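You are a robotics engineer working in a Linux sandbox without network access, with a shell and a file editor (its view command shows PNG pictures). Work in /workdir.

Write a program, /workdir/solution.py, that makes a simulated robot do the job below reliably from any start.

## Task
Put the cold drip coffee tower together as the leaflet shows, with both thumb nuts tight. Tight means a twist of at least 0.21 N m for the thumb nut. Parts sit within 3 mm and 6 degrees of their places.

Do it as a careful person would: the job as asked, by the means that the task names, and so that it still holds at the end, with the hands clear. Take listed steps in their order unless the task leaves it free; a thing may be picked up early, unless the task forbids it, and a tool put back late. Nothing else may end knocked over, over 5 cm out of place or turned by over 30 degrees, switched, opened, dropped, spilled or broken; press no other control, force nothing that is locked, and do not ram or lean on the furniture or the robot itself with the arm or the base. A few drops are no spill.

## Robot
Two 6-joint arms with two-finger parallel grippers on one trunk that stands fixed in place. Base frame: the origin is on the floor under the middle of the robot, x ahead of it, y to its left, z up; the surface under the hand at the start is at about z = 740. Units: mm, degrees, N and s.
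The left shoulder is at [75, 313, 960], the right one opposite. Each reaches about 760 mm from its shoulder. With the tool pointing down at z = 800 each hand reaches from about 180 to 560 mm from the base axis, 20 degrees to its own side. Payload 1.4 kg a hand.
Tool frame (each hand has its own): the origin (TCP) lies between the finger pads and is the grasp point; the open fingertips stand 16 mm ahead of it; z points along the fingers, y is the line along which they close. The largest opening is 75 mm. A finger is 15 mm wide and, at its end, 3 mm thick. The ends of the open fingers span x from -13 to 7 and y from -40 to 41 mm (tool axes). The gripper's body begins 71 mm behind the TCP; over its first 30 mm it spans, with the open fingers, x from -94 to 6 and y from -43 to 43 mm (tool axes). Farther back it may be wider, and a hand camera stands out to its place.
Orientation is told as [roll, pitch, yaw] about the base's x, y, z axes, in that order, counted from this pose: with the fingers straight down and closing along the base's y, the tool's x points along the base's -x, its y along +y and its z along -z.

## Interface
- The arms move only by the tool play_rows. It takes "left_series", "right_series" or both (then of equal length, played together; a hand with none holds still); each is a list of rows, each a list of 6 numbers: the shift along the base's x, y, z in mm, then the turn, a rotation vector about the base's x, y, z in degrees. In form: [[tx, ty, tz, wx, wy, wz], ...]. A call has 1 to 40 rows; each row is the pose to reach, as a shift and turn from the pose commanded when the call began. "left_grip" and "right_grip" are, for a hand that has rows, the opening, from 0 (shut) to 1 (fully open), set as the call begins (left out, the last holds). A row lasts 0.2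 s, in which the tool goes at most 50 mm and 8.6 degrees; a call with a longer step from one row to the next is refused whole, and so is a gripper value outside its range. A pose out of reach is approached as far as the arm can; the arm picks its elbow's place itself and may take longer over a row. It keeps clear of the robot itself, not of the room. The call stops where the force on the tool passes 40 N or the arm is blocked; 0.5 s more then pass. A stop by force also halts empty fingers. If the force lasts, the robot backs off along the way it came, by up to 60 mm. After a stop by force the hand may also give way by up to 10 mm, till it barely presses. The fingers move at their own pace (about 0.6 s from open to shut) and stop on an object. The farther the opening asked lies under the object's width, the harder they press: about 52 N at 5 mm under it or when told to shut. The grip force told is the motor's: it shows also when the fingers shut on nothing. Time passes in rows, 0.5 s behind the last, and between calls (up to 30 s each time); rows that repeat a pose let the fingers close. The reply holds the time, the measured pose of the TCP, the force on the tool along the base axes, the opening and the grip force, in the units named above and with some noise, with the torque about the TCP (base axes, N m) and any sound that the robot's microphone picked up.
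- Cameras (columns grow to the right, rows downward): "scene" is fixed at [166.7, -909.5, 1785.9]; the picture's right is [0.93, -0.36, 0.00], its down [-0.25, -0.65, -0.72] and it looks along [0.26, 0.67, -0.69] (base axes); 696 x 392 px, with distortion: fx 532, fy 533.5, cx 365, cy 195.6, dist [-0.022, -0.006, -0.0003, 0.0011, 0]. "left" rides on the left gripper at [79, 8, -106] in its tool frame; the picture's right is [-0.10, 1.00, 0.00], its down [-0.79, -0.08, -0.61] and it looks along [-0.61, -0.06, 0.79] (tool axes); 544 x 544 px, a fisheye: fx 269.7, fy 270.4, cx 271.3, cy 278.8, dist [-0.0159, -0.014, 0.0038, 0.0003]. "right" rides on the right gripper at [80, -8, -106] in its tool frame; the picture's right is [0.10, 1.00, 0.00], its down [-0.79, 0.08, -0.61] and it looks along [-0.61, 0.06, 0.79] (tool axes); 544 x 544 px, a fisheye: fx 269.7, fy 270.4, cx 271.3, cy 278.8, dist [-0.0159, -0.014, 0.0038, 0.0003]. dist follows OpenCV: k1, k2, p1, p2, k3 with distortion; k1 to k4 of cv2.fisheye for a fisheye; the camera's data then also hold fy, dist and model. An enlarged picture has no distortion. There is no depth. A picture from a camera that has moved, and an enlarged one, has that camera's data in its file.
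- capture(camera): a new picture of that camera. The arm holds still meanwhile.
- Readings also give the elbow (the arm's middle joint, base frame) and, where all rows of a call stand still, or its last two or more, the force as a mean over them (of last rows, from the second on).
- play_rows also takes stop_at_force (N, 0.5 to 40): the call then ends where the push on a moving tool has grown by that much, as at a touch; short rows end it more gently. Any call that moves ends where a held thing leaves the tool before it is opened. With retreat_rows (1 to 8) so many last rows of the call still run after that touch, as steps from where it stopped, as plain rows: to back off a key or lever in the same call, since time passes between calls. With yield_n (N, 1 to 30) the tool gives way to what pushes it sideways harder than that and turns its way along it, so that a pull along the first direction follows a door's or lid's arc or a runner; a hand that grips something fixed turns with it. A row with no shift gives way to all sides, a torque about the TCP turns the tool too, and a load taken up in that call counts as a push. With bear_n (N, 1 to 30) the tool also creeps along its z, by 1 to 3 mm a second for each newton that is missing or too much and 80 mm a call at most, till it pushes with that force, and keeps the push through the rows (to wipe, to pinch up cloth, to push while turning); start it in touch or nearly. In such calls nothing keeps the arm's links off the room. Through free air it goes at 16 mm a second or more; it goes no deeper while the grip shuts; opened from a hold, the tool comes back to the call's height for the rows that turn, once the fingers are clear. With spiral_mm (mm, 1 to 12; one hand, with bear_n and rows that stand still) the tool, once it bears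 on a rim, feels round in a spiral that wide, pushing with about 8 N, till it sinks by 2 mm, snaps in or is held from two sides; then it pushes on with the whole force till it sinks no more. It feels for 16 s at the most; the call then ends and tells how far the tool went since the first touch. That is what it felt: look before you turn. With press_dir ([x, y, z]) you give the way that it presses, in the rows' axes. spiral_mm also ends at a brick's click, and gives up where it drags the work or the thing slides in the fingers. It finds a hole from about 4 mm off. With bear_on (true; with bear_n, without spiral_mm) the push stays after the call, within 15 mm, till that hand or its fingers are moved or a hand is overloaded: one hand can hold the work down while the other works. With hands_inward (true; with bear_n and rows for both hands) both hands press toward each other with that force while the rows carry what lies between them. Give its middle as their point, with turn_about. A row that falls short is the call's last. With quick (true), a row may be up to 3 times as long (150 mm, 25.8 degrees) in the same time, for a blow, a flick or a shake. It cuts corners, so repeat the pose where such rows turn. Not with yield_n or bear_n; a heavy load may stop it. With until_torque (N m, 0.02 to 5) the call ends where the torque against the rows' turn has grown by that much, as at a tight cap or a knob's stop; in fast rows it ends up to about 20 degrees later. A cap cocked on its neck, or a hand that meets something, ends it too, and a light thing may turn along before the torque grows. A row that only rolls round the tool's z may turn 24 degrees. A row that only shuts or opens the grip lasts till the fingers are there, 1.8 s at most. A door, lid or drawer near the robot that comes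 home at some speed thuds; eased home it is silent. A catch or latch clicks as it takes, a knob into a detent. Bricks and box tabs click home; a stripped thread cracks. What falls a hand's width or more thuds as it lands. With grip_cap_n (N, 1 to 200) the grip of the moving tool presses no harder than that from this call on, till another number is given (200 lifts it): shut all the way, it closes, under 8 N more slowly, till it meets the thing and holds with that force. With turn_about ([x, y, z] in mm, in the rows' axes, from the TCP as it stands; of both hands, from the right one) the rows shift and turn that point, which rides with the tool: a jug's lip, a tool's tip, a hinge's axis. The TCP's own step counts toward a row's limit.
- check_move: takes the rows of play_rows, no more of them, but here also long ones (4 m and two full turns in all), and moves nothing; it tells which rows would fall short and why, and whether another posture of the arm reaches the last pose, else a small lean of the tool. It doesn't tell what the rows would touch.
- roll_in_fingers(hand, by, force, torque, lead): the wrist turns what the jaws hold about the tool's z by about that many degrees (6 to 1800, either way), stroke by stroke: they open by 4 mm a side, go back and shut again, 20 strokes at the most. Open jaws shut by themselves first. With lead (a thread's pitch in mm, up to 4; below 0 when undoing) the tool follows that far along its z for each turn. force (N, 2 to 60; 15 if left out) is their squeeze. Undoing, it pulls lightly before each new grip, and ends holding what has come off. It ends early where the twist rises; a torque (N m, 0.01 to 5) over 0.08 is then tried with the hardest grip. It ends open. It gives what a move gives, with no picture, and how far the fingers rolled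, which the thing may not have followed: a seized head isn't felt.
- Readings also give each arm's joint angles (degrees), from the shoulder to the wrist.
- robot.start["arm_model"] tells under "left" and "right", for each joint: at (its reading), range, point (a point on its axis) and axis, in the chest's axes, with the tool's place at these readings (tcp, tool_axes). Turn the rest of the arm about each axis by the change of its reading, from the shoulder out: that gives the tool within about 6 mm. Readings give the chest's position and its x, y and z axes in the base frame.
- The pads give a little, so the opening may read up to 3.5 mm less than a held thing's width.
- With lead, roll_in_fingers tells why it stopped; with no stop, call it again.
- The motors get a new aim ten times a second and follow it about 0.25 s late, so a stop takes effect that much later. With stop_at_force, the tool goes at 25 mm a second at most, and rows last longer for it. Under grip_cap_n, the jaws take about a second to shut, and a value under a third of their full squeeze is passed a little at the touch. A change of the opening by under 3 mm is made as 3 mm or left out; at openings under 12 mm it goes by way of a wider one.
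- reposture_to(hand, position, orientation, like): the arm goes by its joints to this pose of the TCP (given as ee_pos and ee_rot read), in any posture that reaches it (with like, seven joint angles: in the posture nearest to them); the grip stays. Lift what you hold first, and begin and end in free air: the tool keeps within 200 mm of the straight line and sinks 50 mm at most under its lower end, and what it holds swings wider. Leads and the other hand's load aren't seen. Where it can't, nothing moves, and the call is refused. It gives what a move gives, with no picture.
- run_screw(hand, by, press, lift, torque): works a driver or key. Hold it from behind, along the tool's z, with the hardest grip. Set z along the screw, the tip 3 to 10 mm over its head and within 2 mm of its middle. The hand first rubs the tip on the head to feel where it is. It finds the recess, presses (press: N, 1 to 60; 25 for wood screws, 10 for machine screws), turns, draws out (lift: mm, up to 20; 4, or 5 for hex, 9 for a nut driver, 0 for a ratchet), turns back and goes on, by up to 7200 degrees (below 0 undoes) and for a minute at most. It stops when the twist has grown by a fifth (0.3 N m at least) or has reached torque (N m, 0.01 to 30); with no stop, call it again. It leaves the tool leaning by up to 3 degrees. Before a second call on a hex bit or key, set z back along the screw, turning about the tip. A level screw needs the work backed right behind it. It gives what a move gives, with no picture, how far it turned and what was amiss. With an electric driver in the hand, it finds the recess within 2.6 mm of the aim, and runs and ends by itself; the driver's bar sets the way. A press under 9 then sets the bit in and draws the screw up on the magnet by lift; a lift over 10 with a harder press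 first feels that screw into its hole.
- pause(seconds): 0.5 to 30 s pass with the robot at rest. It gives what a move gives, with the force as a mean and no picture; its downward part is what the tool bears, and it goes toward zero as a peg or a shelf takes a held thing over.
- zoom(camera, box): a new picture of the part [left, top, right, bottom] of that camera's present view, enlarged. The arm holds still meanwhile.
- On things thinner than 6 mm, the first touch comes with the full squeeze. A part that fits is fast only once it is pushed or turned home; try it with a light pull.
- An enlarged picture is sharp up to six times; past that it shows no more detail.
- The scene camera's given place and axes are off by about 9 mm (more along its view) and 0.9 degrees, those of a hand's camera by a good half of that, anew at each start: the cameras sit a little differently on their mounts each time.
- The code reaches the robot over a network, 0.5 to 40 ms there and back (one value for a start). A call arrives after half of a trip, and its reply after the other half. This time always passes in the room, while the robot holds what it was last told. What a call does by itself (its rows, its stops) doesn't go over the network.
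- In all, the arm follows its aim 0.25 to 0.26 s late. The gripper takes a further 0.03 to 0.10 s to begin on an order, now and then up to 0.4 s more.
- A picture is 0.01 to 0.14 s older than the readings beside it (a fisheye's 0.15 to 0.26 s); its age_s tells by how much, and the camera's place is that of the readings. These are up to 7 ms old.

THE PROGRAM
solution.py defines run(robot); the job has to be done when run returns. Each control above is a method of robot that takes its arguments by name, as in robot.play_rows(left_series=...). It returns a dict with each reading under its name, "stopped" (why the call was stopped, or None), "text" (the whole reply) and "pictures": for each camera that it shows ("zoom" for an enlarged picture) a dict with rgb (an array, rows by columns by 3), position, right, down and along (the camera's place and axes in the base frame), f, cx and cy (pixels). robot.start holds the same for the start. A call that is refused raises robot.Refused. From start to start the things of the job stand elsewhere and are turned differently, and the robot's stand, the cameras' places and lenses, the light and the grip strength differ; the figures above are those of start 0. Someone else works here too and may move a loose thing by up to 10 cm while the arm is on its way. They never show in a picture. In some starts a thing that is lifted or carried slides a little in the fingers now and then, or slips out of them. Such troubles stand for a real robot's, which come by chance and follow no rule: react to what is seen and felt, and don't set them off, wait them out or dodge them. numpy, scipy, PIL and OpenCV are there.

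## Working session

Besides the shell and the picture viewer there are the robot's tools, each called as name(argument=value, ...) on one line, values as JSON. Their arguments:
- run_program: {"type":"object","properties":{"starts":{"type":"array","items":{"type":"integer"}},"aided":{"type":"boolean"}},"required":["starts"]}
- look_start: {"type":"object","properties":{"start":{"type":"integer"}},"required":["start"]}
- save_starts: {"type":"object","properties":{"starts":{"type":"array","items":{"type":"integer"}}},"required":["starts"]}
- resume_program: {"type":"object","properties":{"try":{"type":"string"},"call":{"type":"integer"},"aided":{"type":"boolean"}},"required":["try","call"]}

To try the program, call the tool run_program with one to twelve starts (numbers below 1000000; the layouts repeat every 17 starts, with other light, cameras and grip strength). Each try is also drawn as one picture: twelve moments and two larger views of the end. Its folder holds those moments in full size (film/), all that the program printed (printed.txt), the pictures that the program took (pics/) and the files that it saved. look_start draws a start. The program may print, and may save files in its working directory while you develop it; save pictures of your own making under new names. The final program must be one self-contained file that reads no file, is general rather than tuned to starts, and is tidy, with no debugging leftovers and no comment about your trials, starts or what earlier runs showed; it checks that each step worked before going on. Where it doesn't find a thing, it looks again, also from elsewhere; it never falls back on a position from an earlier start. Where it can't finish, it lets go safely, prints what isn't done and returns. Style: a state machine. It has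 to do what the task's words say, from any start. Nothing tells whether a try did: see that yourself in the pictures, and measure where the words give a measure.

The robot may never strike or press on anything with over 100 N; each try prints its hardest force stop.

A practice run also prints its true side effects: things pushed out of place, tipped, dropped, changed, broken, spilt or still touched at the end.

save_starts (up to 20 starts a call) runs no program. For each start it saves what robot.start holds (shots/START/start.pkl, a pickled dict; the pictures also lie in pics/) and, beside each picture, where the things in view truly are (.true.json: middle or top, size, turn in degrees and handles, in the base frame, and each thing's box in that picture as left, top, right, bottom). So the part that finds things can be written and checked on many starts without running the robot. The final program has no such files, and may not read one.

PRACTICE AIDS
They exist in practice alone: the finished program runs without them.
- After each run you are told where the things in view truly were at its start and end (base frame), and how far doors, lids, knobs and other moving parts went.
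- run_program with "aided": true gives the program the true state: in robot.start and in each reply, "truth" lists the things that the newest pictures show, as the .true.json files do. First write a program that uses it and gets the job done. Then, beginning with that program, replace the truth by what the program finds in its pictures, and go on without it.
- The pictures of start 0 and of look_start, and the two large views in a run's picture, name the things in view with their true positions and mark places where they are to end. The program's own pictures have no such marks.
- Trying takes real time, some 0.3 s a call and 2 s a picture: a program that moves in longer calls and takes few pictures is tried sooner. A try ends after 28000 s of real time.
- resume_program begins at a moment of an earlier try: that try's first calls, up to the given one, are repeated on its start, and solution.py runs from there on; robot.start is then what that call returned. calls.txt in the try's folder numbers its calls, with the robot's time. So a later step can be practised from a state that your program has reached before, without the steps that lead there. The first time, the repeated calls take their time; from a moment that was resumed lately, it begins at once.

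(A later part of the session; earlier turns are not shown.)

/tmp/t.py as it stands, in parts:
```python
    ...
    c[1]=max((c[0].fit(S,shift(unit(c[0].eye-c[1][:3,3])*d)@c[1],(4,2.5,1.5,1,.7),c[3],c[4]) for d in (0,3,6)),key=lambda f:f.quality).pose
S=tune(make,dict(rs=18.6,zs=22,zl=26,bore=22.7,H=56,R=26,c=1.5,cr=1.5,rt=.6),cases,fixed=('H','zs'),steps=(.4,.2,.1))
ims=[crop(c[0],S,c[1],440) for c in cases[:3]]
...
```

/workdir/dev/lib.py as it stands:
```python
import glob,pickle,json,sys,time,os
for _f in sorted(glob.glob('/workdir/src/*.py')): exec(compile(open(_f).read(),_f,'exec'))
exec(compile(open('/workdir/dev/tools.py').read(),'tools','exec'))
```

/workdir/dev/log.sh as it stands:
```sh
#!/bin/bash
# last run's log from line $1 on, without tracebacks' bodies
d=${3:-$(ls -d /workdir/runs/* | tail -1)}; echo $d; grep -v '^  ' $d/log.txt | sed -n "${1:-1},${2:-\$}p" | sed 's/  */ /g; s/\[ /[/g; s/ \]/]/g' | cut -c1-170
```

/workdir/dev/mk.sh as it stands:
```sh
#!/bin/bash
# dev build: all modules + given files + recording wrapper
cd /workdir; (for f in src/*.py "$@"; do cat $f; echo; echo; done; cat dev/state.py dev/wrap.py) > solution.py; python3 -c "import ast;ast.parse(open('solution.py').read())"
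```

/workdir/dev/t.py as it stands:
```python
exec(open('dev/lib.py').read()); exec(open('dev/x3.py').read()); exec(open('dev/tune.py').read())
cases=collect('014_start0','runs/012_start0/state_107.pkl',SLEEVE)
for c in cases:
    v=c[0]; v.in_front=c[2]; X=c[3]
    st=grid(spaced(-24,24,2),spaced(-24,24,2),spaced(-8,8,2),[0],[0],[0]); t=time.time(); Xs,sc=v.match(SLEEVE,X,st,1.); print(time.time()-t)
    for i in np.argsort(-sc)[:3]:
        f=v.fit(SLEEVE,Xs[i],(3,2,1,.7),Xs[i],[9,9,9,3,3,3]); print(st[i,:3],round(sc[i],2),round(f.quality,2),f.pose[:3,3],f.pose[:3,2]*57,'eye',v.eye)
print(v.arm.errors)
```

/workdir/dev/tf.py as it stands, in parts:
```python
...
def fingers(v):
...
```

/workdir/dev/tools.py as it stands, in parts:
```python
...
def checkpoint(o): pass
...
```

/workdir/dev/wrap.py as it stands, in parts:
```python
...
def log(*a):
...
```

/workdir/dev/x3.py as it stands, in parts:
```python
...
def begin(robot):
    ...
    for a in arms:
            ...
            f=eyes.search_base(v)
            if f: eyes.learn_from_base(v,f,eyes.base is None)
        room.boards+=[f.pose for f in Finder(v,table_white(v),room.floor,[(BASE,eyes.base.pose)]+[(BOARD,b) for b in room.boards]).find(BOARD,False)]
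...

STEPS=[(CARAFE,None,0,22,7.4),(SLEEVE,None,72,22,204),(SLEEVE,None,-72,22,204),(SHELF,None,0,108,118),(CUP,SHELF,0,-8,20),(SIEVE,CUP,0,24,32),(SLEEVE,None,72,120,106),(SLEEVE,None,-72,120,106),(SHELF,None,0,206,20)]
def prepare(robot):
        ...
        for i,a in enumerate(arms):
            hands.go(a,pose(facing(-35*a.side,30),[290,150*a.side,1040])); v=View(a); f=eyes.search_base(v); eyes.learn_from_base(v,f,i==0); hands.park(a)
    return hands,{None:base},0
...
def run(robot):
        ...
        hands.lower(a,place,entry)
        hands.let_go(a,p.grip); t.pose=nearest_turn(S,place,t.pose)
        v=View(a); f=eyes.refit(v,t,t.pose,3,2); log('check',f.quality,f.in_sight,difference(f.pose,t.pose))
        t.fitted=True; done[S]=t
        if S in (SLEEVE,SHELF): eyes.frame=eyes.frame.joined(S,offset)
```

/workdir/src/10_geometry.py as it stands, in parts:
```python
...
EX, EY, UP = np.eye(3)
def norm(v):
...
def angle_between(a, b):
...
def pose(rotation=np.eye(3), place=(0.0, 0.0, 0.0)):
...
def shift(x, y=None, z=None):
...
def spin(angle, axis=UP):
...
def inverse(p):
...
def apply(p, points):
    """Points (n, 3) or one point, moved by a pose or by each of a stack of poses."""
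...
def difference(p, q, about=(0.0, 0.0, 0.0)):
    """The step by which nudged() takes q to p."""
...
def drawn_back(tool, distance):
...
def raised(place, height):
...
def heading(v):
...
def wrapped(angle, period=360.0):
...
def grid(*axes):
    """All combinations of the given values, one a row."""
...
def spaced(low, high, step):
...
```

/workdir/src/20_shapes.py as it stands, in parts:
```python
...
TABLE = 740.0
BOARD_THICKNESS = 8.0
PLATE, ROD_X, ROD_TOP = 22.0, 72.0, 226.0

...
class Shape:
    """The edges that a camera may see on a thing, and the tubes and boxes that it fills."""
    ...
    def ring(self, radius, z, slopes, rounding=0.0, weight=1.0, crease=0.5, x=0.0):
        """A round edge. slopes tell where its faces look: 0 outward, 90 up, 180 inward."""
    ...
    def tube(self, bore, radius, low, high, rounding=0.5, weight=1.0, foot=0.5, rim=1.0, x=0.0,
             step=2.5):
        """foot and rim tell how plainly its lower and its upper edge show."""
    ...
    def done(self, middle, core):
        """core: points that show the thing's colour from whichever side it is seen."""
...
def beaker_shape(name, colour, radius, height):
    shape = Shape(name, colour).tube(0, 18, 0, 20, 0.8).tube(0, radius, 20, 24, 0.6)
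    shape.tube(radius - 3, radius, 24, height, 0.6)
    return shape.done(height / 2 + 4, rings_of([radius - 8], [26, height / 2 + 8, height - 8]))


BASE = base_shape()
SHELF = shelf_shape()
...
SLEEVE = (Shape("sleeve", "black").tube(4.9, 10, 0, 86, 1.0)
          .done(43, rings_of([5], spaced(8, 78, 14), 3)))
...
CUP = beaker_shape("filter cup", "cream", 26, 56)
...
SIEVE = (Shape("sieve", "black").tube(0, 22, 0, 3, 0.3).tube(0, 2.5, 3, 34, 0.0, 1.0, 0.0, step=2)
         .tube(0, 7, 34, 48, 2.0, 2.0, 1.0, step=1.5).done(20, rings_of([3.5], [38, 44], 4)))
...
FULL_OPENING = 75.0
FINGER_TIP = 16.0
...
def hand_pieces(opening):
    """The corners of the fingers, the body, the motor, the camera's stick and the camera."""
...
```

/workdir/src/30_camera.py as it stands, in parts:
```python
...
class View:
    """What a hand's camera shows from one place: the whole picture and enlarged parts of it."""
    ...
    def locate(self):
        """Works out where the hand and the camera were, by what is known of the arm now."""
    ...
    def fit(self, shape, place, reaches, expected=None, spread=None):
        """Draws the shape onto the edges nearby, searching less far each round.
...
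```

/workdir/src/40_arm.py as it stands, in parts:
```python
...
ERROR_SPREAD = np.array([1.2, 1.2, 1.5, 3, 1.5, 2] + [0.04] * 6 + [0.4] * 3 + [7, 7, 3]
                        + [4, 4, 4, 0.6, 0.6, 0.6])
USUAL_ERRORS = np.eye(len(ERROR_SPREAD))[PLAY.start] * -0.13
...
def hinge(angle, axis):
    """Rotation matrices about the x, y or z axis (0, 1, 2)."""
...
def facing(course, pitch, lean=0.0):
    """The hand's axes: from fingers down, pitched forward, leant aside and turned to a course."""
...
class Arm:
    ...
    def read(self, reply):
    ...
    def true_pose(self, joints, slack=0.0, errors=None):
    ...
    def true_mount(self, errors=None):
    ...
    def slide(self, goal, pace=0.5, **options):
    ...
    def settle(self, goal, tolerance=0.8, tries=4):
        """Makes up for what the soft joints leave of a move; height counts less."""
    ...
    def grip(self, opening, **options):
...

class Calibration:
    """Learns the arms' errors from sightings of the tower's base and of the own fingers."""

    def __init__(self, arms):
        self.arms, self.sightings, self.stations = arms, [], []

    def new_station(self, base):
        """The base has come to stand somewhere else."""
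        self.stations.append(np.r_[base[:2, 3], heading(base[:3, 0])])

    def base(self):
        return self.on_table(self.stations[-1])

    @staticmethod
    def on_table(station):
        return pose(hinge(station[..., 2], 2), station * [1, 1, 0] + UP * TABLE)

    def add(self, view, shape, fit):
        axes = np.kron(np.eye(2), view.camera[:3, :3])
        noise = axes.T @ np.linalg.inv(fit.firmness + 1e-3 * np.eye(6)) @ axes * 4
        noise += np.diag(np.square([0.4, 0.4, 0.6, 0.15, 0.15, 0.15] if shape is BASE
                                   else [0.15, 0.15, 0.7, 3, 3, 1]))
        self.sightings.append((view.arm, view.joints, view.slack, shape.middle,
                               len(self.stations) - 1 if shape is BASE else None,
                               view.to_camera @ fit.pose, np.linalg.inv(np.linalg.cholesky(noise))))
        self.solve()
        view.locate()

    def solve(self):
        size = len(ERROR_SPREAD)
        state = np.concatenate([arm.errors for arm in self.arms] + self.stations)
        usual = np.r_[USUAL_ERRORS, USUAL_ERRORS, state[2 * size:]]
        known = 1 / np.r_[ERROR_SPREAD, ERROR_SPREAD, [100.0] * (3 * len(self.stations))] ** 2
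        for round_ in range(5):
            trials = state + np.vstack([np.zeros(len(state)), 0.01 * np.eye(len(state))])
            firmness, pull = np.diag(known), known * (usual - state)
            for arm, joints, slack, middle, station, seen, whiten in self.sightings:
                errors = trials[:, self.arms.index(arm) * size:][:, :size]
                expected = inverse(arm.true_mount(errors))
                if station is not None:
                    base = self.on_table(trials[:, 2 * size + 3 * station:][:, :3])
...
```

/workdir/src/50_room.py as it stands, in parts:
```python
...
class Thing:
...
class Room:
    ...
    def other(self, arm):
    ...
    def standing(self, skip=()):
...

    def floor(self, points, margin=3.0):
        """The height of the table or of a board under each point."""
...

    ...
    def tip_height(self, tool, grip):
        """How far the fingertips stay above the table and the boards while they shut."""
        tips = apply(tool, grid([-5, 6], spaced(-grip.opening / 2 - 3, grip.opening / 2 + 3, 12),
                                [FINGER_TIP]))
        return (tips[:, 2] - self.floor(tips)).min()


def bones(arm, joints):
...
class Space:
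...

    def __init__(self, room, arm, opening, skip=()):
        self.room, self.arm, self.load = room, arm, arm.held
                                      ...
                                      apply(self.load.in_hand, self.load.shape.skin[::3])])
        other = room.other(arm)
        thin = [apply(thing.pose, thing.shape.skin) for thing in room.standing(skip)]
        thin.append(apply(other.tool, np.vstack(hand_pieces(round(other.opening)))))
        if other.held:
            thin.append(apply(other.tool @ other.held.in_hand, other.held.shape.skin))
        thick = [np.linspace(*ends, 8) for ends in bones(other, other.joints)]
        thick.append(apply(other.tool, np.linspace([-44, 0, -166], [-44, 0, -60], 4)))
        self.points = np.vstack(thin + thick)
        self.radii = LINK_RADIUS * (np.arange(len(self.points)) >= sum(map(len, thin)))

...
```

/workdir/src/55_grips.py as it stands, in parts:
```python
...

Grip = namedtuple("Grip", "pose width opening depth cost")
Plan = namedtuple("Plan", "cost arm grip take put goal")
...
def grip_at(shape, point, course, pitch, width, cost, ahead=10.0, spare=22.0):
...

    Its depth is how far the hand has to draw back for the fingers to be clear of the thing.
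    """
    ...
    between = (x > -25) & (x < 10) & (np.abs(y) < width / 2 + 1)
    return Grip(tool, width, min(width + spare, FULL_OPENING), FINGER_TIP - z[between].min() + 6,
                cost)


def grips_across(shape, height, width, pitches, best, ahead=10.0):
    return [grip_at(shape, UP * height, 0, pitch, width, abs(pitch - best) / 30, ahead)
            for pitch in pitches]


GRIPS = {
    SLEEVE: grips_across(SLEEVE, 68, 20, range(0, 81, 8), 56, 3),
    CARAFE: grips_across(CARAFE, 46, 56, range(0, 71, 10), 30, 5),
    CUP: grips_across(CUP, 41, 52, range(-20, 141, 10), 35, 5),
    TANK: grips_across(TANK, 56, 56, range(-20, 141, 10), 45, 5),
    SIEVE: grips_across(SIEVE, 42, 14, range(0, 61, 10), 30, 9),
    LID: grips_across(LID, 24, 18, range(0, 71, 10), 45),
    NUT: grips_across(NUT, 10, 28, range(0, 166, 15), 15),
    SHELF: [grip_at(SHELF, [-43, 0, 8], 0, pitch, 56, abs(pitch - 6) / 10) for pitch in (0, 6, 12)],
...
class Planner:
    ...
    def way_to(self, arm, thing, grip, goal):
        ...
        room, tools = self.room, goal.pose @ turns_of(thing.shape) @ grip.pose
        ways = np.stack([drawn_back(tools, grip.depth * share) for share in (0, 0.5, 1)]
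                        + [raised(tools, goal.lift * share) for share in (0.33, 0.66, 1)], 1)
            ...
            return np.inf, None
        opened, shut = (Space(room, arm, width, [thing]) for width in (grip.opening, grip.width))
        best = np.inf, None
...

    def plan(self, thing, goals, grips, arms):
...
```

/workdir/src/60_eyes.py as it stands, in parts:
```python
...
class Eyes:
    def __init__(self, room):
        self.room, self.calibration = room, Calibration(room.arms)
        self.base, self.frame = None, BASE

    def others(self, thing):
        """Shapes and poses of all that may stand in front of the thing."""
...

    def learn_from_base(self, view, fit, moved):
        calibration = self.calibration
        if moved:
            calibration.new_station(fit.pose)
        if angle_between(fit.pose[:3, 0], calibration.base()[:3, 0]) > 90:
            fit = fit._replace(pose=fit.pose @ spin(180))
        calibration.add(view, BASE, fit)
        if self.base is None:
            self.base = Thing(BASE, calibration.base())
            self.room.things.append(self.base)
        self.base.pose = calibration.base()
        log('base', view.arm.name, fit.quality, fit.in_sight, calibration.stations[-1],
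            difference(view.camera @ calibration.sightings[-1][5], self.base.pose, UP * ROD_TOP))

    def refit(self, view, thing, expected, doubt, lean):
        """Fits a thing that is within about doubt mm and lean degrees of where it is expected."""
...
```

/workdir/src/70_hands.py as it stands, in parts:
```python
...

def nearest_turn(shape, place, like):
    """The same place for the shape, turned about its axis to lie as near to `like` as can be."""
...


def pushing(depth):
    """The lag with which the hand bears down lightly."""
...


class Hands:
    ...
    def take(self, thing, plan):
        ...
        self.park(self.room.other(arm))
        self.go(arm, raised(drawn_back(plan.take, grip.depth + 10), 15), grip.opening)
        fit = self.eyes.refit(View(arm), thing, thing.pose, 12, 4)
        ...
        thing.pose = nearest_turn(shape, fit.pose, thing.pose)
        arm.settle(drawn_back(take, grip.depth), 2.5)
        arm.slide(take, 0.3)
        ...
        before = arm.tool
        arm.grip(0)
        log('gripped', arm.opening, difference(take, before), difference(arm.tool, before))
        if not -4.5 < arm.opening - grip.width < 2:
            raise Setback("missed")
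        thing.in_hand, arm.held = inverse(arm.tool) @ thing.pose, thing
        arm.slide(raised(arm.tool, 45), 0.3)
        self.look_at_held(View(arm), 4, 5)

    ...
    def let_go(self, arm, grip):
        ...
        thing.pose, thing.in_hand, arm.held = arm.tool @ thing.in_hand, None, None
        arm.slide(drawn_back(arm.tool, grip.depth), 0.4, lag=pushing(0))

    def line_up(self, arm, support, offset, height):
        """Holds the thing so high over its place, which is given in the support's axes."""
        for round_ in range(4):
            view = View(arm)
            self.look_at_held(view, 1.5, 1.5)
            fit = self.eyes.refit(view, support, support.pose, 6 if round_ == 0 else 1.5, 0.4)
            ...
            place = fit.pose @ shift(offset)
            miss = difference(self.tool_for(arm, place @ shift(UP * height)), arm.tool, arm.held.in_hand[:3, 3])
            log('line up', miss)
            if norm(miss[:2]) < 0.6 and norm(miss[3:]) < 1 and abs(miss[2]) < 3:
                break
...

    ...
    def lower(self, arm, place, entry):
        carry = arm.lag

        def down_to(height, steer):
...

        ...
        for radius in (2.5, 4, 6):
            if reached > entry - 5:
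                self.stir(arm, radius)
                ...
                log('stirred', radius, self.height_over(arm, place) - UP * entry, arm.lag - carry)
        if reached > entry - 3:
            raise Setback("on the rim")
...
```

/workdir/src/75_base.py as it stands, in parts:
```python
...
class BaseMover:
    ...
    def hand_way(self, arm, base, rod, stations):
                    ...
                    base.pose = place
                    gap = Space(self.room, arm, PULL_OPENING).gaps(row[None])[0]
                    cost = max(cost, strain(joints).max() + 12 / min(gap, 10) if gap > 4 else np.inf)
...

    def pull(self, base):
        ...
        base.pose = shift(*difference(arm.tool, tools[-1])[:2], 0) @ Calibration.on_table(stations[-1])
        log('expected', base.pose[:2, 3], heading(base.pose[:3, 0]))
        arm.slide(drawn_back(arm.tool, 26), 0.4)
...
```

View /workdir/dev/m.png

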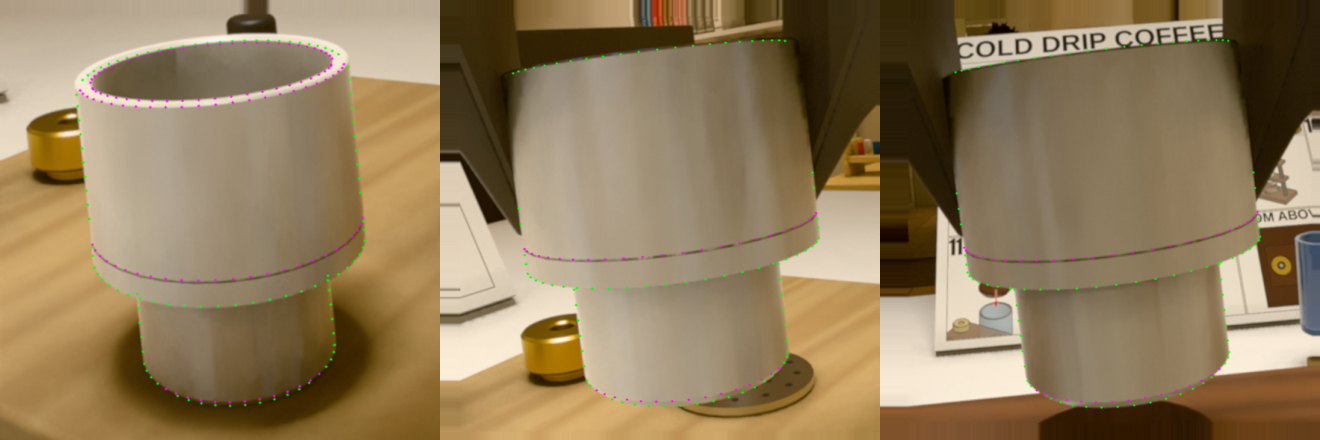

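```bash
cd /workdir && sed -i "s/fixed=('H','zs')/fixed=('H','zs','rt')/" /tmp/t.py && python3 /tmp/t.py | head -8; python3 - <<'E'
from PIL import Image
im=Image.open('/workdir/runs/018_start0/film/11_418s.png'); print(im.size); im.save('/workdir/dev/m2.png')
E
```

```text
7
from 0.718
to 0.740 {'rs': 18.4, 'zs': 22, 'zl': 26.4, 'bore': 23.1, 'H': 56, 'R': 26.1, 'c': 1.5, 'cr': 1.5, 'rt': 0.6}
[ -3.46   2.24   0.61  -0.05   0.49 -38.91]
[-3.2   2.31  4.23 -2.03  0.57 -3.05]
[-7.35  1.66 -0.37 -0.23  0.37  1.32]
[-6.07  1.62 -0.45 -0.05  0.18 -3.67]
[-0.42  0.05  0.05  0.2   1.95 12.8 ]
(640, 400)
```

View /workdir/dev/m2.png

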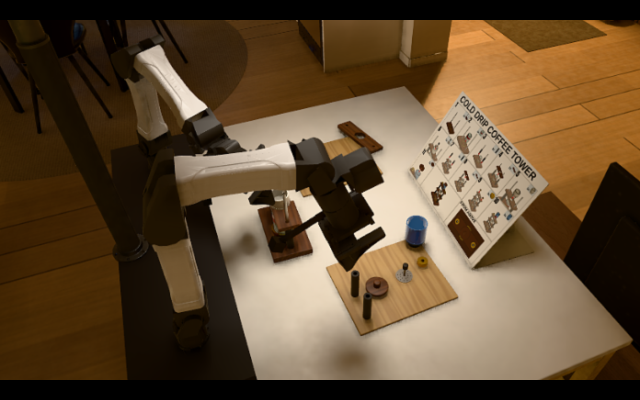

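```bash
cd /workdir
python3 - <<'E'
import re
def sub(path,a,b):
    s=open(path).read(); assert s.count(a)==1,(path,a,s.count(a)); open(path,'w').write(s.replace(a,b))
sub('src/20_shapes.py','''    shape = Shape(name, colour).tube(0, 18, 0, 20, 0.8).tube(0, radius, 20, 24, 0.6)
    shape.tube(radius - 3, radius, 24, height, 0.6)
''','''    shape = Shape(name, colour).tube(0, 18.45, 1.5, SPIGOT, 0.0, foot=0).tube(0, 17, 0, 2, weight=0)
    shape.ring(18.45, 1.5, (-45, 0), crease=0.3).ring(17, 0, (-90, -45), crease=0.3)
    shape.tube(0, radius, SPIGOT, 26, 0.1, foot=1, rim=0).ring(radius, 26.4, (-1, 1), 0, 0, 0.5)
    shape.tube(radius - 3, radius, 26, height, 0.6, foot=0)
''')
sub('src/20_shapes.py','PLATE, ROD_X, ROD_TOP = 22.0, 72.0, 226.0','PLATE, ROD_X, ROD_TOP, SPIGOT = 22.0, 72.0, 226.0, 22.0')
sub('src/20_shapes.py','''NUT = (''','''PEG = Shape("peg", "tan").tube(0, 5, 0, 18).done(9, [[0, 0, 9]])
NUT = (''')
s=open('src/40_arm.py').read()
s=s[:s.index('class Calibration:')]+'''class Calibration:
    """Learns the arms' errors from sightings of the tower's base and of the own fingers."""

    def __init__(self, arms):
        self.arms, self.sightings, self.stations, self.ties = arms, [], [], []

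    def new_station(self, base, tie):
        """The base may have come to stand somewhere else, about tie mm from its last station."""
        station = np.r_[base[:2, 3], heading(base[:3, 0])]
        if self.stations:
            station[2] = self.stations[-1][2] + wrapped(station[2] - self.stations[-1][2])
        self.stations.append(station)
        self.ties.append(tie * np.array([1, 1, 0.6]))

    def base(self):
        return self.on_table(self.stations[-1])

    @staticmethod
    def on_table(station):
        return pose(hinge(station[..., 2], 2), station * [1, 1, 0] + UP * TABLE)

    def add(self, view, shape, fit):
        axes = np.kron(np.eye(2), view.camera[:3, :3])
        noise = axes.T @ np.linalg.inv(fit.firmness + 1e-3 * np.eye(6)) @ axes * 4
        noise += np.diag(np.square([0.4, 0.4, 0.6, 0.15, 0.15, 0.15] if shape is BASE
                                   else [0.15, 0.15, 0.7, 3, 3, 1]))
        self.sightings.append((view.arm, view.joints, view.slack, shape.middle,
                               len(self.stations) - 1 if shape is BASE else None,
                               view.to_camera @ fit.pose, np.linalg.inv(np.linalg.cholesky(noise))))
        self.solve()
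        view.locate()

    def solve(self):
        size, count = len(ERROR_SPREAD), len(self.stations)
        state = np.concatenate([arm.errors for arm in self.arms] + self.stations)
        usual = np.concatenate([USUAL_ERRORS] * 2 + self.stations[:1] + [np.zeros(3)] * (count - 1))
        spread = np.concatenate([ERROR_SPREAD] * 2 + self.ties)
        changes = np.eye(len(state))
        changes[2 * size:, 2 * size:] -= np.eye(3 * count, k=-3)
        for round_ in range(5 if len(self.sightings) < 10 else 3):
            miss = (changes @ state - usual) / spread
            weight = np.where(np.arange(len(state)) < 2 * size, 1, 1 / (1 + miss ** 2 / 4))
            effect = changes.T / spread
            firmness, pull = weight * effect @ effect.T, -(weight * effect) @ miss
            for arm, joints, slack, middle, station, seen, whiten in self.sightings:
                own = np.r_[self.arms.index(arm) * size + np.arange(size),
                            [] if station is None else 2 * size + 3 * station + np.arange(3)].astype(int)
                trials = state[own] + 0.01 * np.eye(len(own) + 1, len(own), -1)
                expected = inverse(arm.true_mount(trials))
                if station is not None:
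                    expected = (expected @ inverse(arm.true_pose(joints, slack, trials))
                                @ self.on_table(trials[:, size:]))
                miss = difference(expected, seen, middle) @ whiten.T
                effect = (miss[1:] - miss[0]) / 0.01
                weight = 1 / (1 + miss[0] @ miss[0] / 25) if round_ else 1.0
                firmness[np.ix_(own, own)] += weight * effect @ effect.T
                pull[own] -= weight * effect @ miss[0]
            state = state + np.linalg.solve(firmness, pull)
        for i, arm in enumerate(self.arms):
            arm.errors = state[i * size:][:size]
        self.stations = list(state[2 * size:].reshape(-1, 3))
'''
open('src/40_arm.py','w').write(s)
sub('src/50_room.py','def __init__(self, room, arm, opening, skip=()):','def __init__(self, room, arm, opening, skip=(), alone=False):')
sub('src/50_room.py','''        other = room.other(arm)
        thin = [apply(thing.pose, thing.shape.skin) for thing in room.standing(skip)]
        thin.append(apply(other.tool, np.vstack(hand_pieces(round(other.opening)))))
        if other.held:
            thin.append(apply(other.tool @ other.held.in_hand, other.held.shape.skin))
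        thick = [np.linspace(*ends, 8) for ends in bones(other, other.joints)]
        thick.append(apply(other.tool, np.linspace([-44, 0, -166], [-44, 0, -60], 4)))
''','''        other, thick = room.other(arm), []
        thin = [apply(thing.pose, thing.shape.skin) for thing in room.standing(skip)]
        thin.append(other.stand[None])
        if not alone:
            thin.append(apply(other.tool, np.vstack(hand_pieces(round(other.opening)))))
            thick = [np.linspace(*ends, 8) for ends in bones(other, other.joints)]
            thick.append(apply(other.tool, np.linspace([-44, 0, -166], [-44, 0, -60], 4)))
''')
sub('src/50_room.py','''        tips = apply(tool, grid([-5, 6], spaced(-grip.opening / 2 - 3, grip.opening / 2 + 3, 12),
                                [FINGER_TIP]))
''','''        half = max(grip.opening, grip.width) / 2 + 3
        tips = apply(tool, grid([-5, 6], spaced(-half, half, 12), [FINGER_TIP]))
''')
sub('src/50_room.py','''    def floor(self''','''    def move_tower(self, base, place):
        motion = place @ inverse(base.pose)
        for thing in self.things:
            if thing is base or thing.fitted:
                thing.pose = motion @ thing.pose

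    def floor(self''')
sub('src/75_base.py','Space(self.room, arm, PULL_OPENING)','Space(self.room, arm, PULL_OPENING, alone=True)')
s=open('src/55_grips.py').read()
s=s.replace('"pose width opening depth cost"','"pose width opening retreat cost"')
s=s.replace('Its depth is how far the hand has to draw back for the fingers to be clear of the thing.',"Its retreat is the shift, in the tool's axes, that takes the open fingers clear of the thing.")
s=s.replace('''    return Grip(tool, width, min(width + spare, FULL_OPENING), FINGER_TIP - z[between].min() + 6,
                cost)
''','''    return Grip(tool, width, min(width + spare, FULL_OPENING),
                UP * (z[between].min() - FINGER_TIP - 6), cost)


def grip_in_hole(course, pitch):
    """The fingertips spread in the middle hole of a shelf."""
    axes = facing(course, pitch)
    corners = np.array([[6, 0, FINGER_TIP], [-5, 0, FINGER_TIP]]) @ axes.T
    forward = hinge(course, 2)[:, 0]
    middle = np.interp(pitch, [0, 25, 50], [5, -3, -7]) * forward
    tool = pose(axes, -middle * 0 - corners[0] + UP * 2.5
                + forward * np.interp(pitch, [0, 20, 45, 60], [-9, -4.5, 1.5, 6]))
    return Grip(tool, 27.0, 13.0, axes.T @ UP * 22, abs(pitch - 22) / 20)
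''').replace('''    middle = np.interp(pitch, [0, 25, 50], [5, -3, -7]) * forward
''','').replace('-middle * 0 - corners[0]','-corners[0]')
s=re.sub(r'    SHELF: \[grip_at.*\n','    SHELF: [grip_in_hole(*row) for row in grid(range(0, 180, 15), [12, 22, 32, 42, 52])],\n',s)
s=s.replace('grips_across(NUT, 10, 28','grips_across(NUT, 11, 28').replace('grips_across(CUP, 41,','grips_across(CUP, 42,')
s=s.replace('drawn_back(tools, grip.depth * share)','tools @ shift(grip.retreat * share)')
s=s.replace('Space(room, arm, width, [thing]) for width in (grip.opening, grip.width))','Space(room, arm, width, [thing], alone=True)\n                        for width in (grip.opening, grip.width))')
open('src/55_grips.py','w').write(s)
E
python3 - <<'E'
exec(open('/workdir/dev/lib.py').read())
# cross-section of the fingertip at the hole's top edge
for p in (0,12,22,32,42,52):
    g=grip_in_hole(0,p); out=apply(g.pose,np.array([(8.2,0,-12),(6,0,16),(-5,0,16),(-21,0,0),(-40,0,-13)],float))
    xs=[a[0]+(b[0]-a[0])*(12-a[2])/(b[2]-a[2]) for a,b in zip(out,out[1:]) if (a[2]-12)*(b[2]-12)<=0]
    print(p,np.round(xs,1),out[1:3].round(1).tolist())
E
```

```text
0 [-9.7 11.5] [[-9.0, 0.0, 2.5], [2.0, 0.0, 2.5]]
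12 [-9.1  9.1] [[-6.3, 0.0, 2.5], [4.5, 0.0, 4.8]]
22 [-8.8  8.5] [[-4.0, 0.0, 2.5], [6.2, 0.0, 6.6]]
32 [-8.6  8.6] [[-1.6, 0.0, 2.5], [7.7, 0.0, 8.3]]
42 [-9.2  9.1] [[0.8, 0.0, 2.5], [9.0, 0.0, 9.9]]
52 [-10.7  10.3] [[3.6, 0.0, 2.5], [10.4, 0.0, 11.2]]
```

```bash
cd /workdir && python3 - <<'E'
def sub(path,a,b):
    s=open(path).read(); assert s.count(a)==1,(path,a,s.count(a)); open(path,'w').write(s.replace(a,b))
sub('src/60_eyes.py','''    def learn_from_base(self, view, fit, moved):
        calibration = self.calibration
        if moved:
            calibration.new_station(fit.pose)
        if angle_between(fit.pose[:3, 0], calibration.base()[:3, 0]) > 90:
            fit = fit._replace(pose=fit.pose @ spin(180))
        calibration.add(view, BASE, fit)
        if self.base is None:
            self.base = Thing(BASE, calibration.base())
            self.room.things.append(self.base)
        self.base.pose = calibration.base()
''','''    def learn_from_base(self, view, fit):
        calibration = self.calibration
        if self.base is None:
            self.base = Thing(BASE, fit.pose)
            self.room.things.append(self.base)
        fit = fit._replace(pose=nearest_turn(BASE, fit.pose, self.base.pose))
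        if self.pushed:
            calibration.new_station(fit.pose, self.pushed)
        self.pushed = 0.0
        calibration.add(view, BASE, fit)
        self.room.move_tower(self.base, calibration.base())
''')
sub('src/60_eyes.py','''        self.base, self.frame = None, BASE
''','''        self.base, self.frame = None, BASE
        self.pushed = 500.0  # how far the base may have been moved since it was last seen
''')
sub('src/60_eyes.py','''    def refit(self''','''    def sight_tower(self, view, support):
        """Where the base, or a part on it, is as seen from this view."""
        base = self.base
        fit = self.refit(view, base, base.pose, 5, 1.5)
        log('tower', fit.quality, fit.in_sight, difference(fit.pose, base.pose, UP * 200))
        self.learn_from_base(view, fit)
        fit = view.fit(self.frame, base.pose, (2, 1.2, 0.8), base.pose, [0.4] * 3 + [0.12] * 3)
        log('local', fit.quality, difference(fit.pose, base.pose, UP * 200))
        place = fit.pose @ inverse(base.pose) @ support.pose
        if support is not base:
            fit = self.refit(view, support, place, 0.7, 0.3)
            log('support', fit.quality, fit.in_sight, difference(fit.pose, place, UP * support.shape.height))
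        return fit.pose

    def refit(self''')
s=open('src/70_hands.py').read()
a=s.index('def nearest_turn'); b=s.index('def pushing')
nt=s[a:b]; s=s[:a]+s[b:]
open('src/35_finder.py','a').write('\n\n'+nt.rstrip()+'\n')
s=s.replace('raised(drawn_back(plan.take, grip.depth + 10), 15)','raised(drawn_back(plan.take @ shift(grip.retreat), 10), 15)')
s=s.replace('arm.settle(drawn_back(take, grip.depth), 2.5)','arm.settle(take @ shift(grip.retreat), 2.5)')
s=s.replace('        arm.grip(0)\n','        arm.grip(0 if grip.opening > grip.width else FULL_OPENING)\n')
s=s.replace('if not -4.5 < arm.opening - grip.width < 2:','if abs(arm.opening - grip.width) > 4.5:')
s=s.replace('arm.slide(drawn_back(arm.tool, grip.depth), 0.4','arm.slide(arm.tool @ shift(grip.retreat), 0.4')
s=s.replace('''        arm.slide(raised(arm.tool, 45), 0.3)
''','''        if shape is SLEEVE:
            self.room.things.append(Thing(PEG, thing.pose))
        arm.slide(raised(arm.tool, 45), 0.3)
''')
a=s.index('            self.look_at_held(view, 1.5, 1.5)'); b=s.index('            miss = difference(self.tool_for(arm, place @')
s=s[:a]+'''            place = self.eyes.sight_tower(view, support) @ shift(offset)
            self.look_at_held(view, 1.5, 1.5)
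'''+s[b:]
s=s.replace('for round_ in range(4):','for _ in range(3):').replace('if norm(miss[:2]) < 0.6 and norm(miss[3:]) < 1 and abs(miss[2]) < 3:','if norm(miss[:2]) < 0.8 and norm(miss[3:]) < 1.2 and abs(miss[2]) < 3.5:')
s=s.replace('if reached > entry - 5:','if reached > max(entry - 5, 1.5):').replace('if reached > entry - 3:','if reached > max(entry - 3, 3):')
s=s.replace('''        carry = arm.lag
''','''        carry, self.eyes.pushed = arm.lag, 1.0
''')
open('src/70_hands.py','w').write(s)
sub('src/75_base.py','''        log('expected',''','''        hands.eyes.pushed = 500.0
        log('expected',''')
s=open('dev/x3.py').read()
s=s.replace('eyes.learn_from_base(v,f,eyes.base is None)','eyes.learn_from_base(v,f)').replace('eyes.learn_from_base(v,f,i==0)','eyes.learn_from_base(v,f)')
s=s.replace('(CUP,SHELF,0,-8,20),(SIEVE,CUP,0,24,32)','(CUP,SHELF,0,-10,22),(SIEVE,CUP,0,26,30)')
s=s.replace('''        v=View(a); f=eyes.refit(v,t,t.pose,3,2); log('check',f.quality,f.in_sight,difference(f.pose,t.pose))
        t.fitted=True; done[S]=t
''','''        t.pose=nearest_turn(S,goal.pose@inverse(goal.pose)@sup.pose@shift(offset),t.pose); t.fitted=True; done[S]=t
        v=View(a); place=nearest_turn(S,eyes.sight_tower(v,sup)@shift(offset),t.pose); f=eyes.refit(v,t,place,3,2); log('check',f.quality,f.in_sight,difference(f.pose,place))
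''').replace("hands.let_go(a,p.grip); t.pose=nearest_turn(S,place,t.pose)","hands.let_go(a,p.grip)")
s+="    checkpoint((hands,done,len(STEPS)))\n"
open('dev/x3.py','w').write(s)
E
dev/mk.sh dev/x3.py && echo ok
```

```text
ok
```

run_program(starts=[0], aided=true)

```text
start 0: the program ran to its end; ended at 295 s after 255 calls; force stops 0; side effects: drip shelf2 is still touched; picture: runs/019_start0/film.png
truly, at the start (base frame, mm): dripper base middle [457.0, -9.0, 853.0], turned 156.0 degrees; pillar sleeve middle [468.0, 311.0, 791.0], turned -89.0 degrees; pillar sleeve middle [451.0, -326.0, 791.0], turned -88.0 degrees; dripper shelf middle [708.0, 332.0, 753.0], turned 107.0 degrees; pillar sleeve middle [469.0, 241.0, 791.0], turned -89.0 degrees; pillar sleeve middle [449.0, -256.0, 791.0], turned -88.0 degrees; dripper shelf middle [569.0, 243.0, 754.0], turned -90.0 degrees; small carafe middle [560.0, -350.0, 781.0], turned -39.0 degrees; filter cup middle [541.0, -180.0, 776.0], turned -85.0 degrees; coffee sieve middle [589.0, -251.0, 772.0], turned -88.0 degrees; dripper tank middle [665.0, -161.0, 789.0], turned -121.0 degrees; knobbed lid middle [506.0, -262.0, 763.0], turned 4.0 degrees; thumb nut middle [447.0, 177.0, 756.0], turned 152.0 degrees; thumb nut middle [650.0, -234.0, 756.0], turned -11.0 degrees; dripper cup board middle [549.0, -253.0, 753.0], turned -88.0 degrees
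truly, at the end (base frame, mm): dripper base middle [338.0, 2.0, 856.0], turned 92.0 degrees; pillar sleeve middle [468.0, 311.0, 791.0], turned -89.0 degrees; pillar sleeve middle [451.0, -326.0, 791.0], turned -88.0 degrees; dripper shelf middle [708.0, 332.0, 753.0], turned 107.0 degrees; pillar sleeve middle [365.0, -73.0, 806.0], turned -124.0 degrees; pillar sleeve middle [332.0, 74.0, 808.0], turned -39.0 degrees; dripper shelf middle [345.0, 2.0, 967.0], turned -88.0 degrees; small carafe middle [335.0, 1.0, 798.0], turned -37.0 degrees; filter cup middle [541.0, -180.0, 776.0], turned -85.0 degrees; coffee sieve middle [589.0, -251.0, 772.0], turned -88.0 degrees; dripper tank middle [665.0, -161.0, 789.0], turned -121.0 degrees; knobbed lid middle [506.0, -262.0, 763.0], turned 4.0 degrees; thumb nut middle [447.0, 177.0, 756.0], turned 152.0 degrees; thumb nut middle [650.0, -234.0, 756.0], turned -11.0 degrees; dripper cup board middle [549.0, -253.0, 753.0], turned -88.0 degrees; dripper frame board middle [569.0, 243.0, 753.0], turned -89.0 degrees
<run_path>.Setback: the left hand is held back
```

```bash
cd /workdir && dev/log.sh 8 | grep -v hold | cut -c1-140
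```

```text
/workdir/runs/019_start0
[21 17s] base right 0.51 0.9 [440.5 -16.5 154.6] [-0.1 -0. -0.1 0. -0. -0.]
[23 20s] search base right 0.69
[26 20s] base right 0.76 0.87 [444.6 -11.8 155.1] [0.6 1.7 1.1 -0.6 0.5 0.2]
[26 20s] boards [array([566. , 242.3, 736.5]), array([533.2, -257.6, 741.6])]
[26 20s] pull right 1 2.46 [444.6 -11.8 155.1] [344.8 84.4 137.2]
[31 28s] near 0.6 0.75 [1.3 6.1 6. 0.6 0.2 -0.4]
[34 34s] gripped 7.8 [0.3 0.8 0.7 -0. 0.1 -0.1]
[35 39s] pulled [22.4 -11. 0.3 -0.4 -0.6 -5.4] [1.6 -6. 3.9]
[36 41s] pulled [4.6 1.8 0.2 -0.6 -1.2 -5.9] [3.9 -3.6 1.9] 7.3
[38 44s] expected [350.2 86.4] 137.18
[43 54s] search base left 0.55
[46 54s] base left 0.73 1.0 [361.8 80.8 149.] [0.5 1.4 0.4 -0.4 0.2 -0.]
[49 60s] search base right 0.62
[52 60s] base right 0.69 1.0 [360.7 81.4 149.1] [0.3 -0.1 0.4 0. 0.1 0.]
[53 64s] pull right -1 3.22 [360.7 81.4 149.1] [321.7 5.3 91.9]
[58 68s] near 0.62 0.67 [-0.9 5.7 8.7 0.4 -0.3 0.1]
[62 74s] gripped 7.8 [1. -0.4 -0.1 -0.1 0.1 -0.2]
[63 79s] pulled [0.7 0.8 -6.9 -1.3 0.6 -0.7] [1.7 4.2 -0.4]
[64 80s] pulled [0.8 0.7 -6.8 -1.2 0.5 -0.8] [2.4 2.6 -0.4] 7.8
[66 82s] expected [323.1 6.6] 91.85
[71 92s] search base left 0.55
[74 92s] base left 0.66 1.0 [321.7 4.5 93.1] [0.2 0.9 0.8 -0.2 0.2 0.]
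[77 99s] search base right 0.69
[80 99s] base right 0.69 1.0 [321.9 4. 93.1] [-0.1 -0.6 0.7 0.1 0.1 -0.]
[81 103s] ===== carafe 5.2 [55.8 27.9 111.6 17.2 24.5 49.1]
[84 106s] take carafe right pitch 30.0 0.71 1.0 [-3.6 -0.9 5.9 -0.1 -0.7 6.6] [-6.2 41.5 94.3 11. -2.7 -5.6]
[89 113s] gripped 55.1 [-0.4 -0.4 0.8 -0.1 0.1 -0.2] [-0.9 -0.2 -0. -0.1 0.2 -0.2]
[92 115s] held 0.7 0.77 [0.8 0.1 1. -0.1 -0.6 4.8] lag [6.7 -0.6 11.6 -0.2 -1.9 0.2] 55.1
[97 121s] tower 0.61 0.79 [0.7 0.4 5.8 0.1 0.1 -0.]
[97 121s] base right 0.61 0.79 [322.6 5.5 93.3] [-0.2 0.7 0.8 -0.2 0. -0.]
[97 121s] local 0.61 [-0.2 0.6 0.7 -0.2 0. -0.]
[98 121s] held 0.75 0.78 [-0.1 0.1 0.2 0.2 -0.4 -0.9] lag [1.5 1.8 2.7 -0.2 -0.6 0.2] 55.1
[98 121s] line up [-5.9 3.4 -8.8 0.1 1.4 -0.]
[107 127s] tower 0.65 0.67 [-0. 0.9 1.6 -0.1 -0. -0.1]
[107 127s] base right 0.65 0.67 [322.6 5.8 93.3] [-0. 0.5 0.6 -0.1 0. -0.1]
[107 127s] local 0.65 [0.2 0.3 0.5 -0.1 0.1 -0.1]
[108 127s] held 0.73 0.78 [-0.1 0.1 0.1 0.1 0. -0.1] lag [3.5 0.8 5.9 0.6 -0.9 -0.2] 55.1
[108 127s] line up [0.8 0.8 2.4 -0. -0.2 0.]
[117 132s] tower 0.63 0.68 [-0.1 0.8 0.8 -0.1 -0. -0.2]
[117 132s] base right 0.63 0.68 [322.6 5.9 93.3] [-0.1 0.6 0.5 -0.1 -0. -0.1]
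[117 132s] local 0.63 [-0. 0.5 0.5 -0.1 -0. -0.1]
[118 132s] held 0.74 0.78 [0.1 0. -0. 0. 0. 0.2] lag [2.3 1.7 6.9 0.5 -0.7 -0.2] 55.1
[118 132s] line up [-0.8 -0.2 0.9 -0.3 0.1 -0.]
[124 138s] down 3.0 [2. -1.7 5.6] [-1.1 -1.7 -2.6 -0.4 0.3 0.1] [-1.2 -0.4 -0.5]
[125 139s] down 0.0 [0.5 -0.7 3.1] [-1. -2.7 -3.1 -0.4 0.5 -0.] [0.1 -0.3 0.5]
[126 140s] down -4.0 [-0.8 0.2 -1.2] [-0.5 -2.1 -2.8 -0.5 0.7 -0.1] [-0.9 -0.7 0.4]
[127 141s] down -10.0 [-0.6 0.8 -5.6] [-0.4 -1. -4.2 -0.2 0.4 -0.2] [-0.8 0. -0.3]
[128 143s] seated [-0.1 0.3 1.1] [1.4 -1. -4.1 0. -0. -0.2] [-1.7 -1.5 2.6]
[134 146s] tower 0.66 0.52 [-0.4 1.2 0.6 -0.3 -0. -0.2]
[134 146s] base right 0.66 0.52 [322.5 6.4 93.1] [-0.2 0.6 0.4 -0.2 -0. -0.]
[134 146s] local 0.64 [0. 0.3 0.3 -0.1 0. 0.]
[135 146s] check 0.7 0.94 [0.2 -0.1 1.4 0.2 -0.3 -0.2]
[135 146s] ===== sleeve 7.23 [70.1 32.5 133.9 -55.7 44.7 19.2]
[138 154s] take sleeve right pitch 72.0 0.84 1.0 [-3.6 -0.6 -4.6 -1.2 -1.6 -0.5] [25.1 28.4 151.6 -66.5 50.1 23.2]
[141 160s] gripped 18.2 [0.6 0.7 -0.8 -0.2 -0. 0.2] [0.5 0.4 -0.5 0.1 -0.1 0.3]
[144 162s] held 0.82 0.7 [0.3 0.1 0.1 0.9 1.1 -2.1] lag [1.2 1.1 4.9 0.2 -0.9 -0.3] 18.2
[147 166s] tower 0.71 0.15 [2.2 -0.7 1.2 0.3 -0.2 -0.7]
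[147 166s] base right 0.71 0.15 [322.3 5.8 92.9] [1.2 -0.6 0.2 0.3 -0.1 -0.6]
[147 166s] local 0.71 [0.9 -0.9 0.6 0.2 0.1 -0.1]
[148 166s] held 0.71 0.69 [-0.6 0.4 -0.1 0.8 0.7 0.1] lag [-1.7 1.4 0.5 0.4 -0.1 -0.1] 18.2
[148 166s] line up [-1. -1.9 -8.4 -1.1 -0.3 0.]
[154 171s] tower 0.6 0.16 [6.6 2.1 -1.3 -0.6 2.1 -0.3]
[154 171s] base right 0.6 0.16 [322.8 5.9 92.9] [7. 2.5 -1.1 -0.7 2.1 -0.3]
[154 171s] local 0.75 [0.5 -1. 0.4 0.2 0.1 -0.]
[155 171s] held 0.77 0.69 [0.5 -0.3 0.3 -1. -0.4 -0.1] lag [0.1 0.9 4.3 0.7 -0. -0.2] 18.2
[155 171s] line up [-0.3 0.1 -0.3 1. 0.4 0.]
[156 172s] down 3 [0.4 0. 3.8] [0. -1.1 -0.8 0.5 0. -0.2] [0.2 1.2 -0.4]
[157 174s] down 0 [-0.6 0.1 -0.2] [-0.1 -0.5 0.2 0.4 -0.1 -0.2] [0.3 -0.1 0.2]
[158 175s] down -4 [0.5 -0.1 0.] [-0.7 0.1 -4.3 -0.1 -0.2 -0.1] [0.6 1.3 1.3]
[159 176s] down -10 [0.6 -0.8 -5.7] [-1.1 0.1 -4.5 -0.5 0. -0.2] [0.4 0.2 1.1]
[160 179s] down -58.5 [0.4 -1.4 -54.2] [-1. -0.1 -4.3 -0.3 0.2 0.2] [0. 0.2 0.4]
[161 182s] down -107.0 [1. -0.9 -101.9] [-1.1 -0.3 -5.2 -0.4 -0. 0.1] [0.7 0.6 2.]
[162 184s] down -155.5 [1.2 -0.6 -151.2] [-0.6 -0.6 -4.5 -0.5 -0. 0.1] [0.1 -0.4 0.8]
[163 187s] down -204.0 [1.3 -0.5 -200.2] [-0.6 -0.6 -4. -0.5 -0. -0.1] [-0.3 -0.2 1.1]
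[164 188s] seated [1.6 -0.5 -0.3] [-0.5 -0.8 -2.8 -0.6 -0. 0.1] [-1.9 -0.9 1.1]
[170 190s] tower 0.52 0.62 [-0.6 0.7 -0. 0.3 0.1 -0.1]
[170 190s] base right 0.52 0.62 [322.2 6.2 92.8] [0.1 -0.3 -0.1 0.1 0.1 -0.1]
[170 190s] local 0.52 [-0. -0.2 -0.1 0.1 0.1 0.]
[171 190s] check 0.77 0.96 [0.3 0.5 -0.1 0.5 -0.9 0.5]
[171 190s] ===== sleeve 7.06 [-68.5 33.2 132.9 -50.2 -49.5 -24.2]
[175 201s] take sleeve left pitch 72.0 0.74 1.0 [6. 0.1 -5.1 0.6 -0.9 0.1] [-23.8 31.4 148.4 -66.8 -43.6 -20.1]
[179 207s] gripped 17.7 [-0.6 -0.5 0.3 -0.2 0. 0.1] [0.1 -0.3 -0.1 -0.1 -0.1 0.]
[182 209s] held 0.74 0.72 [-11.6 -3.3 1.1 -2.4 9.5 0.4] lag [1.4 -0.2 4.9 -0.2 -0.5 0.] 17.7
[185 213s] tower 0.7 0.13 [6.1 0.3 2.7 0.1 0.9 1.3]
[185 213s] base left 0.7 0.13 [322.6 6.6 93.1] [3.3 -0.9 0.2 0. 0.8 0.9]
[185 213s] local 0.66 [0.4 0.3 0.4 -0.1 0.1 0.]
[186 213s] held 0.57 0.73 [-0.2 0.4 -0.4 -0.2 -0.1 -0.] lag [1.6 1. -0.3 -0.3 -0.1 -0.2] 17.7
[186 213s] line up [3.2 1.9 -8.3 0.1 0.3 -0.]
[189 215s] tower 0.71 0.09 [-0.9 -1.5 5.6 -0.4 -0.4 0.]
[189 215s] base left 0.71 0.09 [321.9 6.8 93.1] [0. -0.6 3.3 -0.1 -0.6 0.1]
[189 215s] local 0.6 [0.3 -0.6 -0.2 0.1 0.1 0.]
[190 215s] held 0.58 0.74 [-0.5 0.2 -0.6 -0. -0.3 -0.] lag [1.5 1.3 0.1 -0.3 0.1 0.2] 17.7
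[190 215s] line up [-1.7 -1.3 2.4 -0.1 0.3 0.]
[197 220s] tower 0.7 0.14 [3.7 -1.9 -1. 0.5 1. 0.4]
[197 220s] base left 0.7 0.14 [322.3 6.3 93.1] [2.9 -1.4 -0.2 0.3 1. 0.3]
[197 220s] local 0.72 [0.3 -0.4 -0.4 0.1 0.1 0.]
[198 220s] held 0.6 0.73 [0. -0.2 0.2 -0.2 0.4 -0.] lag [0.9 1.2 3.8 -0.4 -0.3 0.1] 17.7
[198 220s] line up [1.5 0.2 0.3 0.1 -0.4 -0.]
[202 224s] down 3 [0.9 -0.6 3.5] [-0.6 -0.7 -0.5 -0.2 -0. -0.1] [-0.6 0.4 1.3]
[203 225s] down 0 [0.3 -0.4 -0.5] [-0.9 -0.4 0.5 -0.6 -0.1 -0.1] [0.2 0.7 0.4]
[204 227s] down -4 [-1.6 -0.5 -1.1] [-1.2 0.3 -3. 0.1 0.1 -0.1] [0.5 -1. 2.]
[205 228s] down -10 [-2.7 -1. -2.3] [-1.8 1.1 -7.8 1.6 0.6 -0.2] [1.2 0.9 0.3]
[206 232s] stirred 2.5 [-3.8 -1.4 -5.5] [-2.5 2.3 -4. 1.3 0.3 -0.4]
[207 235s] down -58.5 [-5.2 -4.5 -48.1] [-4.8 1. -10.5 2.3 0.8 -0.7] [1.3 -0.3 0.3]
[208 237s] down -107.0 [-4.5 -5.7 -96.2] [-5.7 0.6 -10.9 2.1 0.9 -0.9] [1.8 0.2 0.8]
[209 240s] down -155.5 [-7.5 -8.2 -141.1] [-7.5 2.7 -14.5 2.9 1.3 -1.] [2.9 -0.6 1.2]
[210 242s] down -204.0 [-8.4 -6.6 -192.] [-5.8 4.4 -12.1 2.8 1. -0.3] [1.6 -0.5 1.1]
[211 244s] seated [-7.9 -6.6 9.] [-5.6 4. -11.8 2.4 1. -0.6] [2.1 -0.2 1.5]
[217 246s] tower 0.6 0.75 [-6.5 -4.9 -1.4 -0.4 0.1 -2.1]
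[217 246s] base left 0.6 0.75 [314.5 4.9 91.1] [-0. 0.1 -0.2 -0.1 0.1 -0.]
[217 246s] local 0.6 [-0. 0.1 -0.2 -0.1 0.1 -0.]
[218 246s] check 0.46 0.98 [-0.1 1.8 1.2 -1.2 0.9 -0.]
[218 246s] ===== shelf 4.35 [-51. 21.3 104.8 34.1 -14.3 -38.]
[221 252s] take shelf left pitch 22.0 0.79 1.0 [0.5 -2.4 -3. -0.3 -0.6 -0.2] [-6.2 51.7 79.2 25.3 2.1 5.1]
[224 262s] gripped 28.6 [-0.5 0.1 -0.8 0.2 0.2 0.2] [0.8 -0.1 0.3 0.3 0. -0.1]
[227 267s] held 0.77 0.84 [-1.2 0.4 0.8 -0.2 0.2 0.1] lag [4.6 1.6 8.3 -0.2 -1.2 0.2] 28.6
[232 272s] tower 0.49 0.71 [4.3 -3.4 0.9 0.1 -0.3 0.4]
[232 272s] base left 0.49 0.71 [318.4 2.3 91.4] [0.8 -0.4 0.3 0.1 0. 0.]
[232 272s] local 0.49 [0.8 -0.3 0.3 0.1 0. 0.]
[233 272s] held 0.73 0.84 [0.1 0.3 -0.2 0. -0.1 -0.1] lag [3.4 1.1 8.2 -0.7 -0.9 0.5] 28.6
[233 272s] line up [2.1 -5. -5.2 -0.2 0.2 0.8]
[242 280s] tower 0.51 0.72 [-0.2 -0.7 0. 0. -0. 0.]
[242 280s] base left 0.51 0.72 [318.6 1.9 91.4] [-0.2 -0.3 0. 0. -0. 0.]
[242 280s] local 0.51 [-0.2 -0.3 0. 0. -0. 0.]
[243 280s] held 0.72 0.84 [-0.1 -0.1 0. -0.2 -0.1 -0.] lag [2.7 0.8 6.5 -0.5 -0.7 0.3] 28.9
[243 280s] line up [-1.6 -1.2 0.8 -0.2 0.3 -0.1]
[248 282s] tower 0.5 0.7 [0.4 -0.3 0. 0. -0.1 0.1]
[248 282s] base left 0.5 0.7 [318.9 1.8 91.4] [0.2 -0.2 -0. 0. -0.1 0.]
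[248 282s] local 0.5 [0.2 -0.2 0. 0. -0.1 0.]
[249 282s] held 0.72 0.84 [0.1 -0. -0.1 -0. 0. 0.] lag [2.3 1.2 6.3 -0.5 -0.7 0.2] 28.9
[249 282s] line up [0.1 0. 0. -0. -0. -0.1]
[250 284s] down 3 [0.1 0.6 3.4] [0.4 -0.2 -0.4 0. -0.1 0.1] [-3.4 4.3 -3.6]
[251 286s] down 0 [0.8 -0.4 0.2] [-0.7 -1.5 -0.2 -0. -0. -0.1] [0.5 -2. 0.4]
[252 288s] down -4 [0. 0.5 -3.1] [0.6 -0.8 -0.9 -0.1 0. 0.] [2. -1.6 0.]
[253 290s] down -10 [0.2 0.2 -6.8] [-0. -1.7 -3.2 0. -0.1 -0.] [-3.2 4.8 -1.3]
[254 292s] down -46.0 [0. -1.9 -8.9] [0.2 -0.7 -37.3 2.5 2.8 0.2] [-3.1 0.9 15.4]
[255 295s] Traceback (most recent call last):
<run_path>.Setback: the left hand is held back
```

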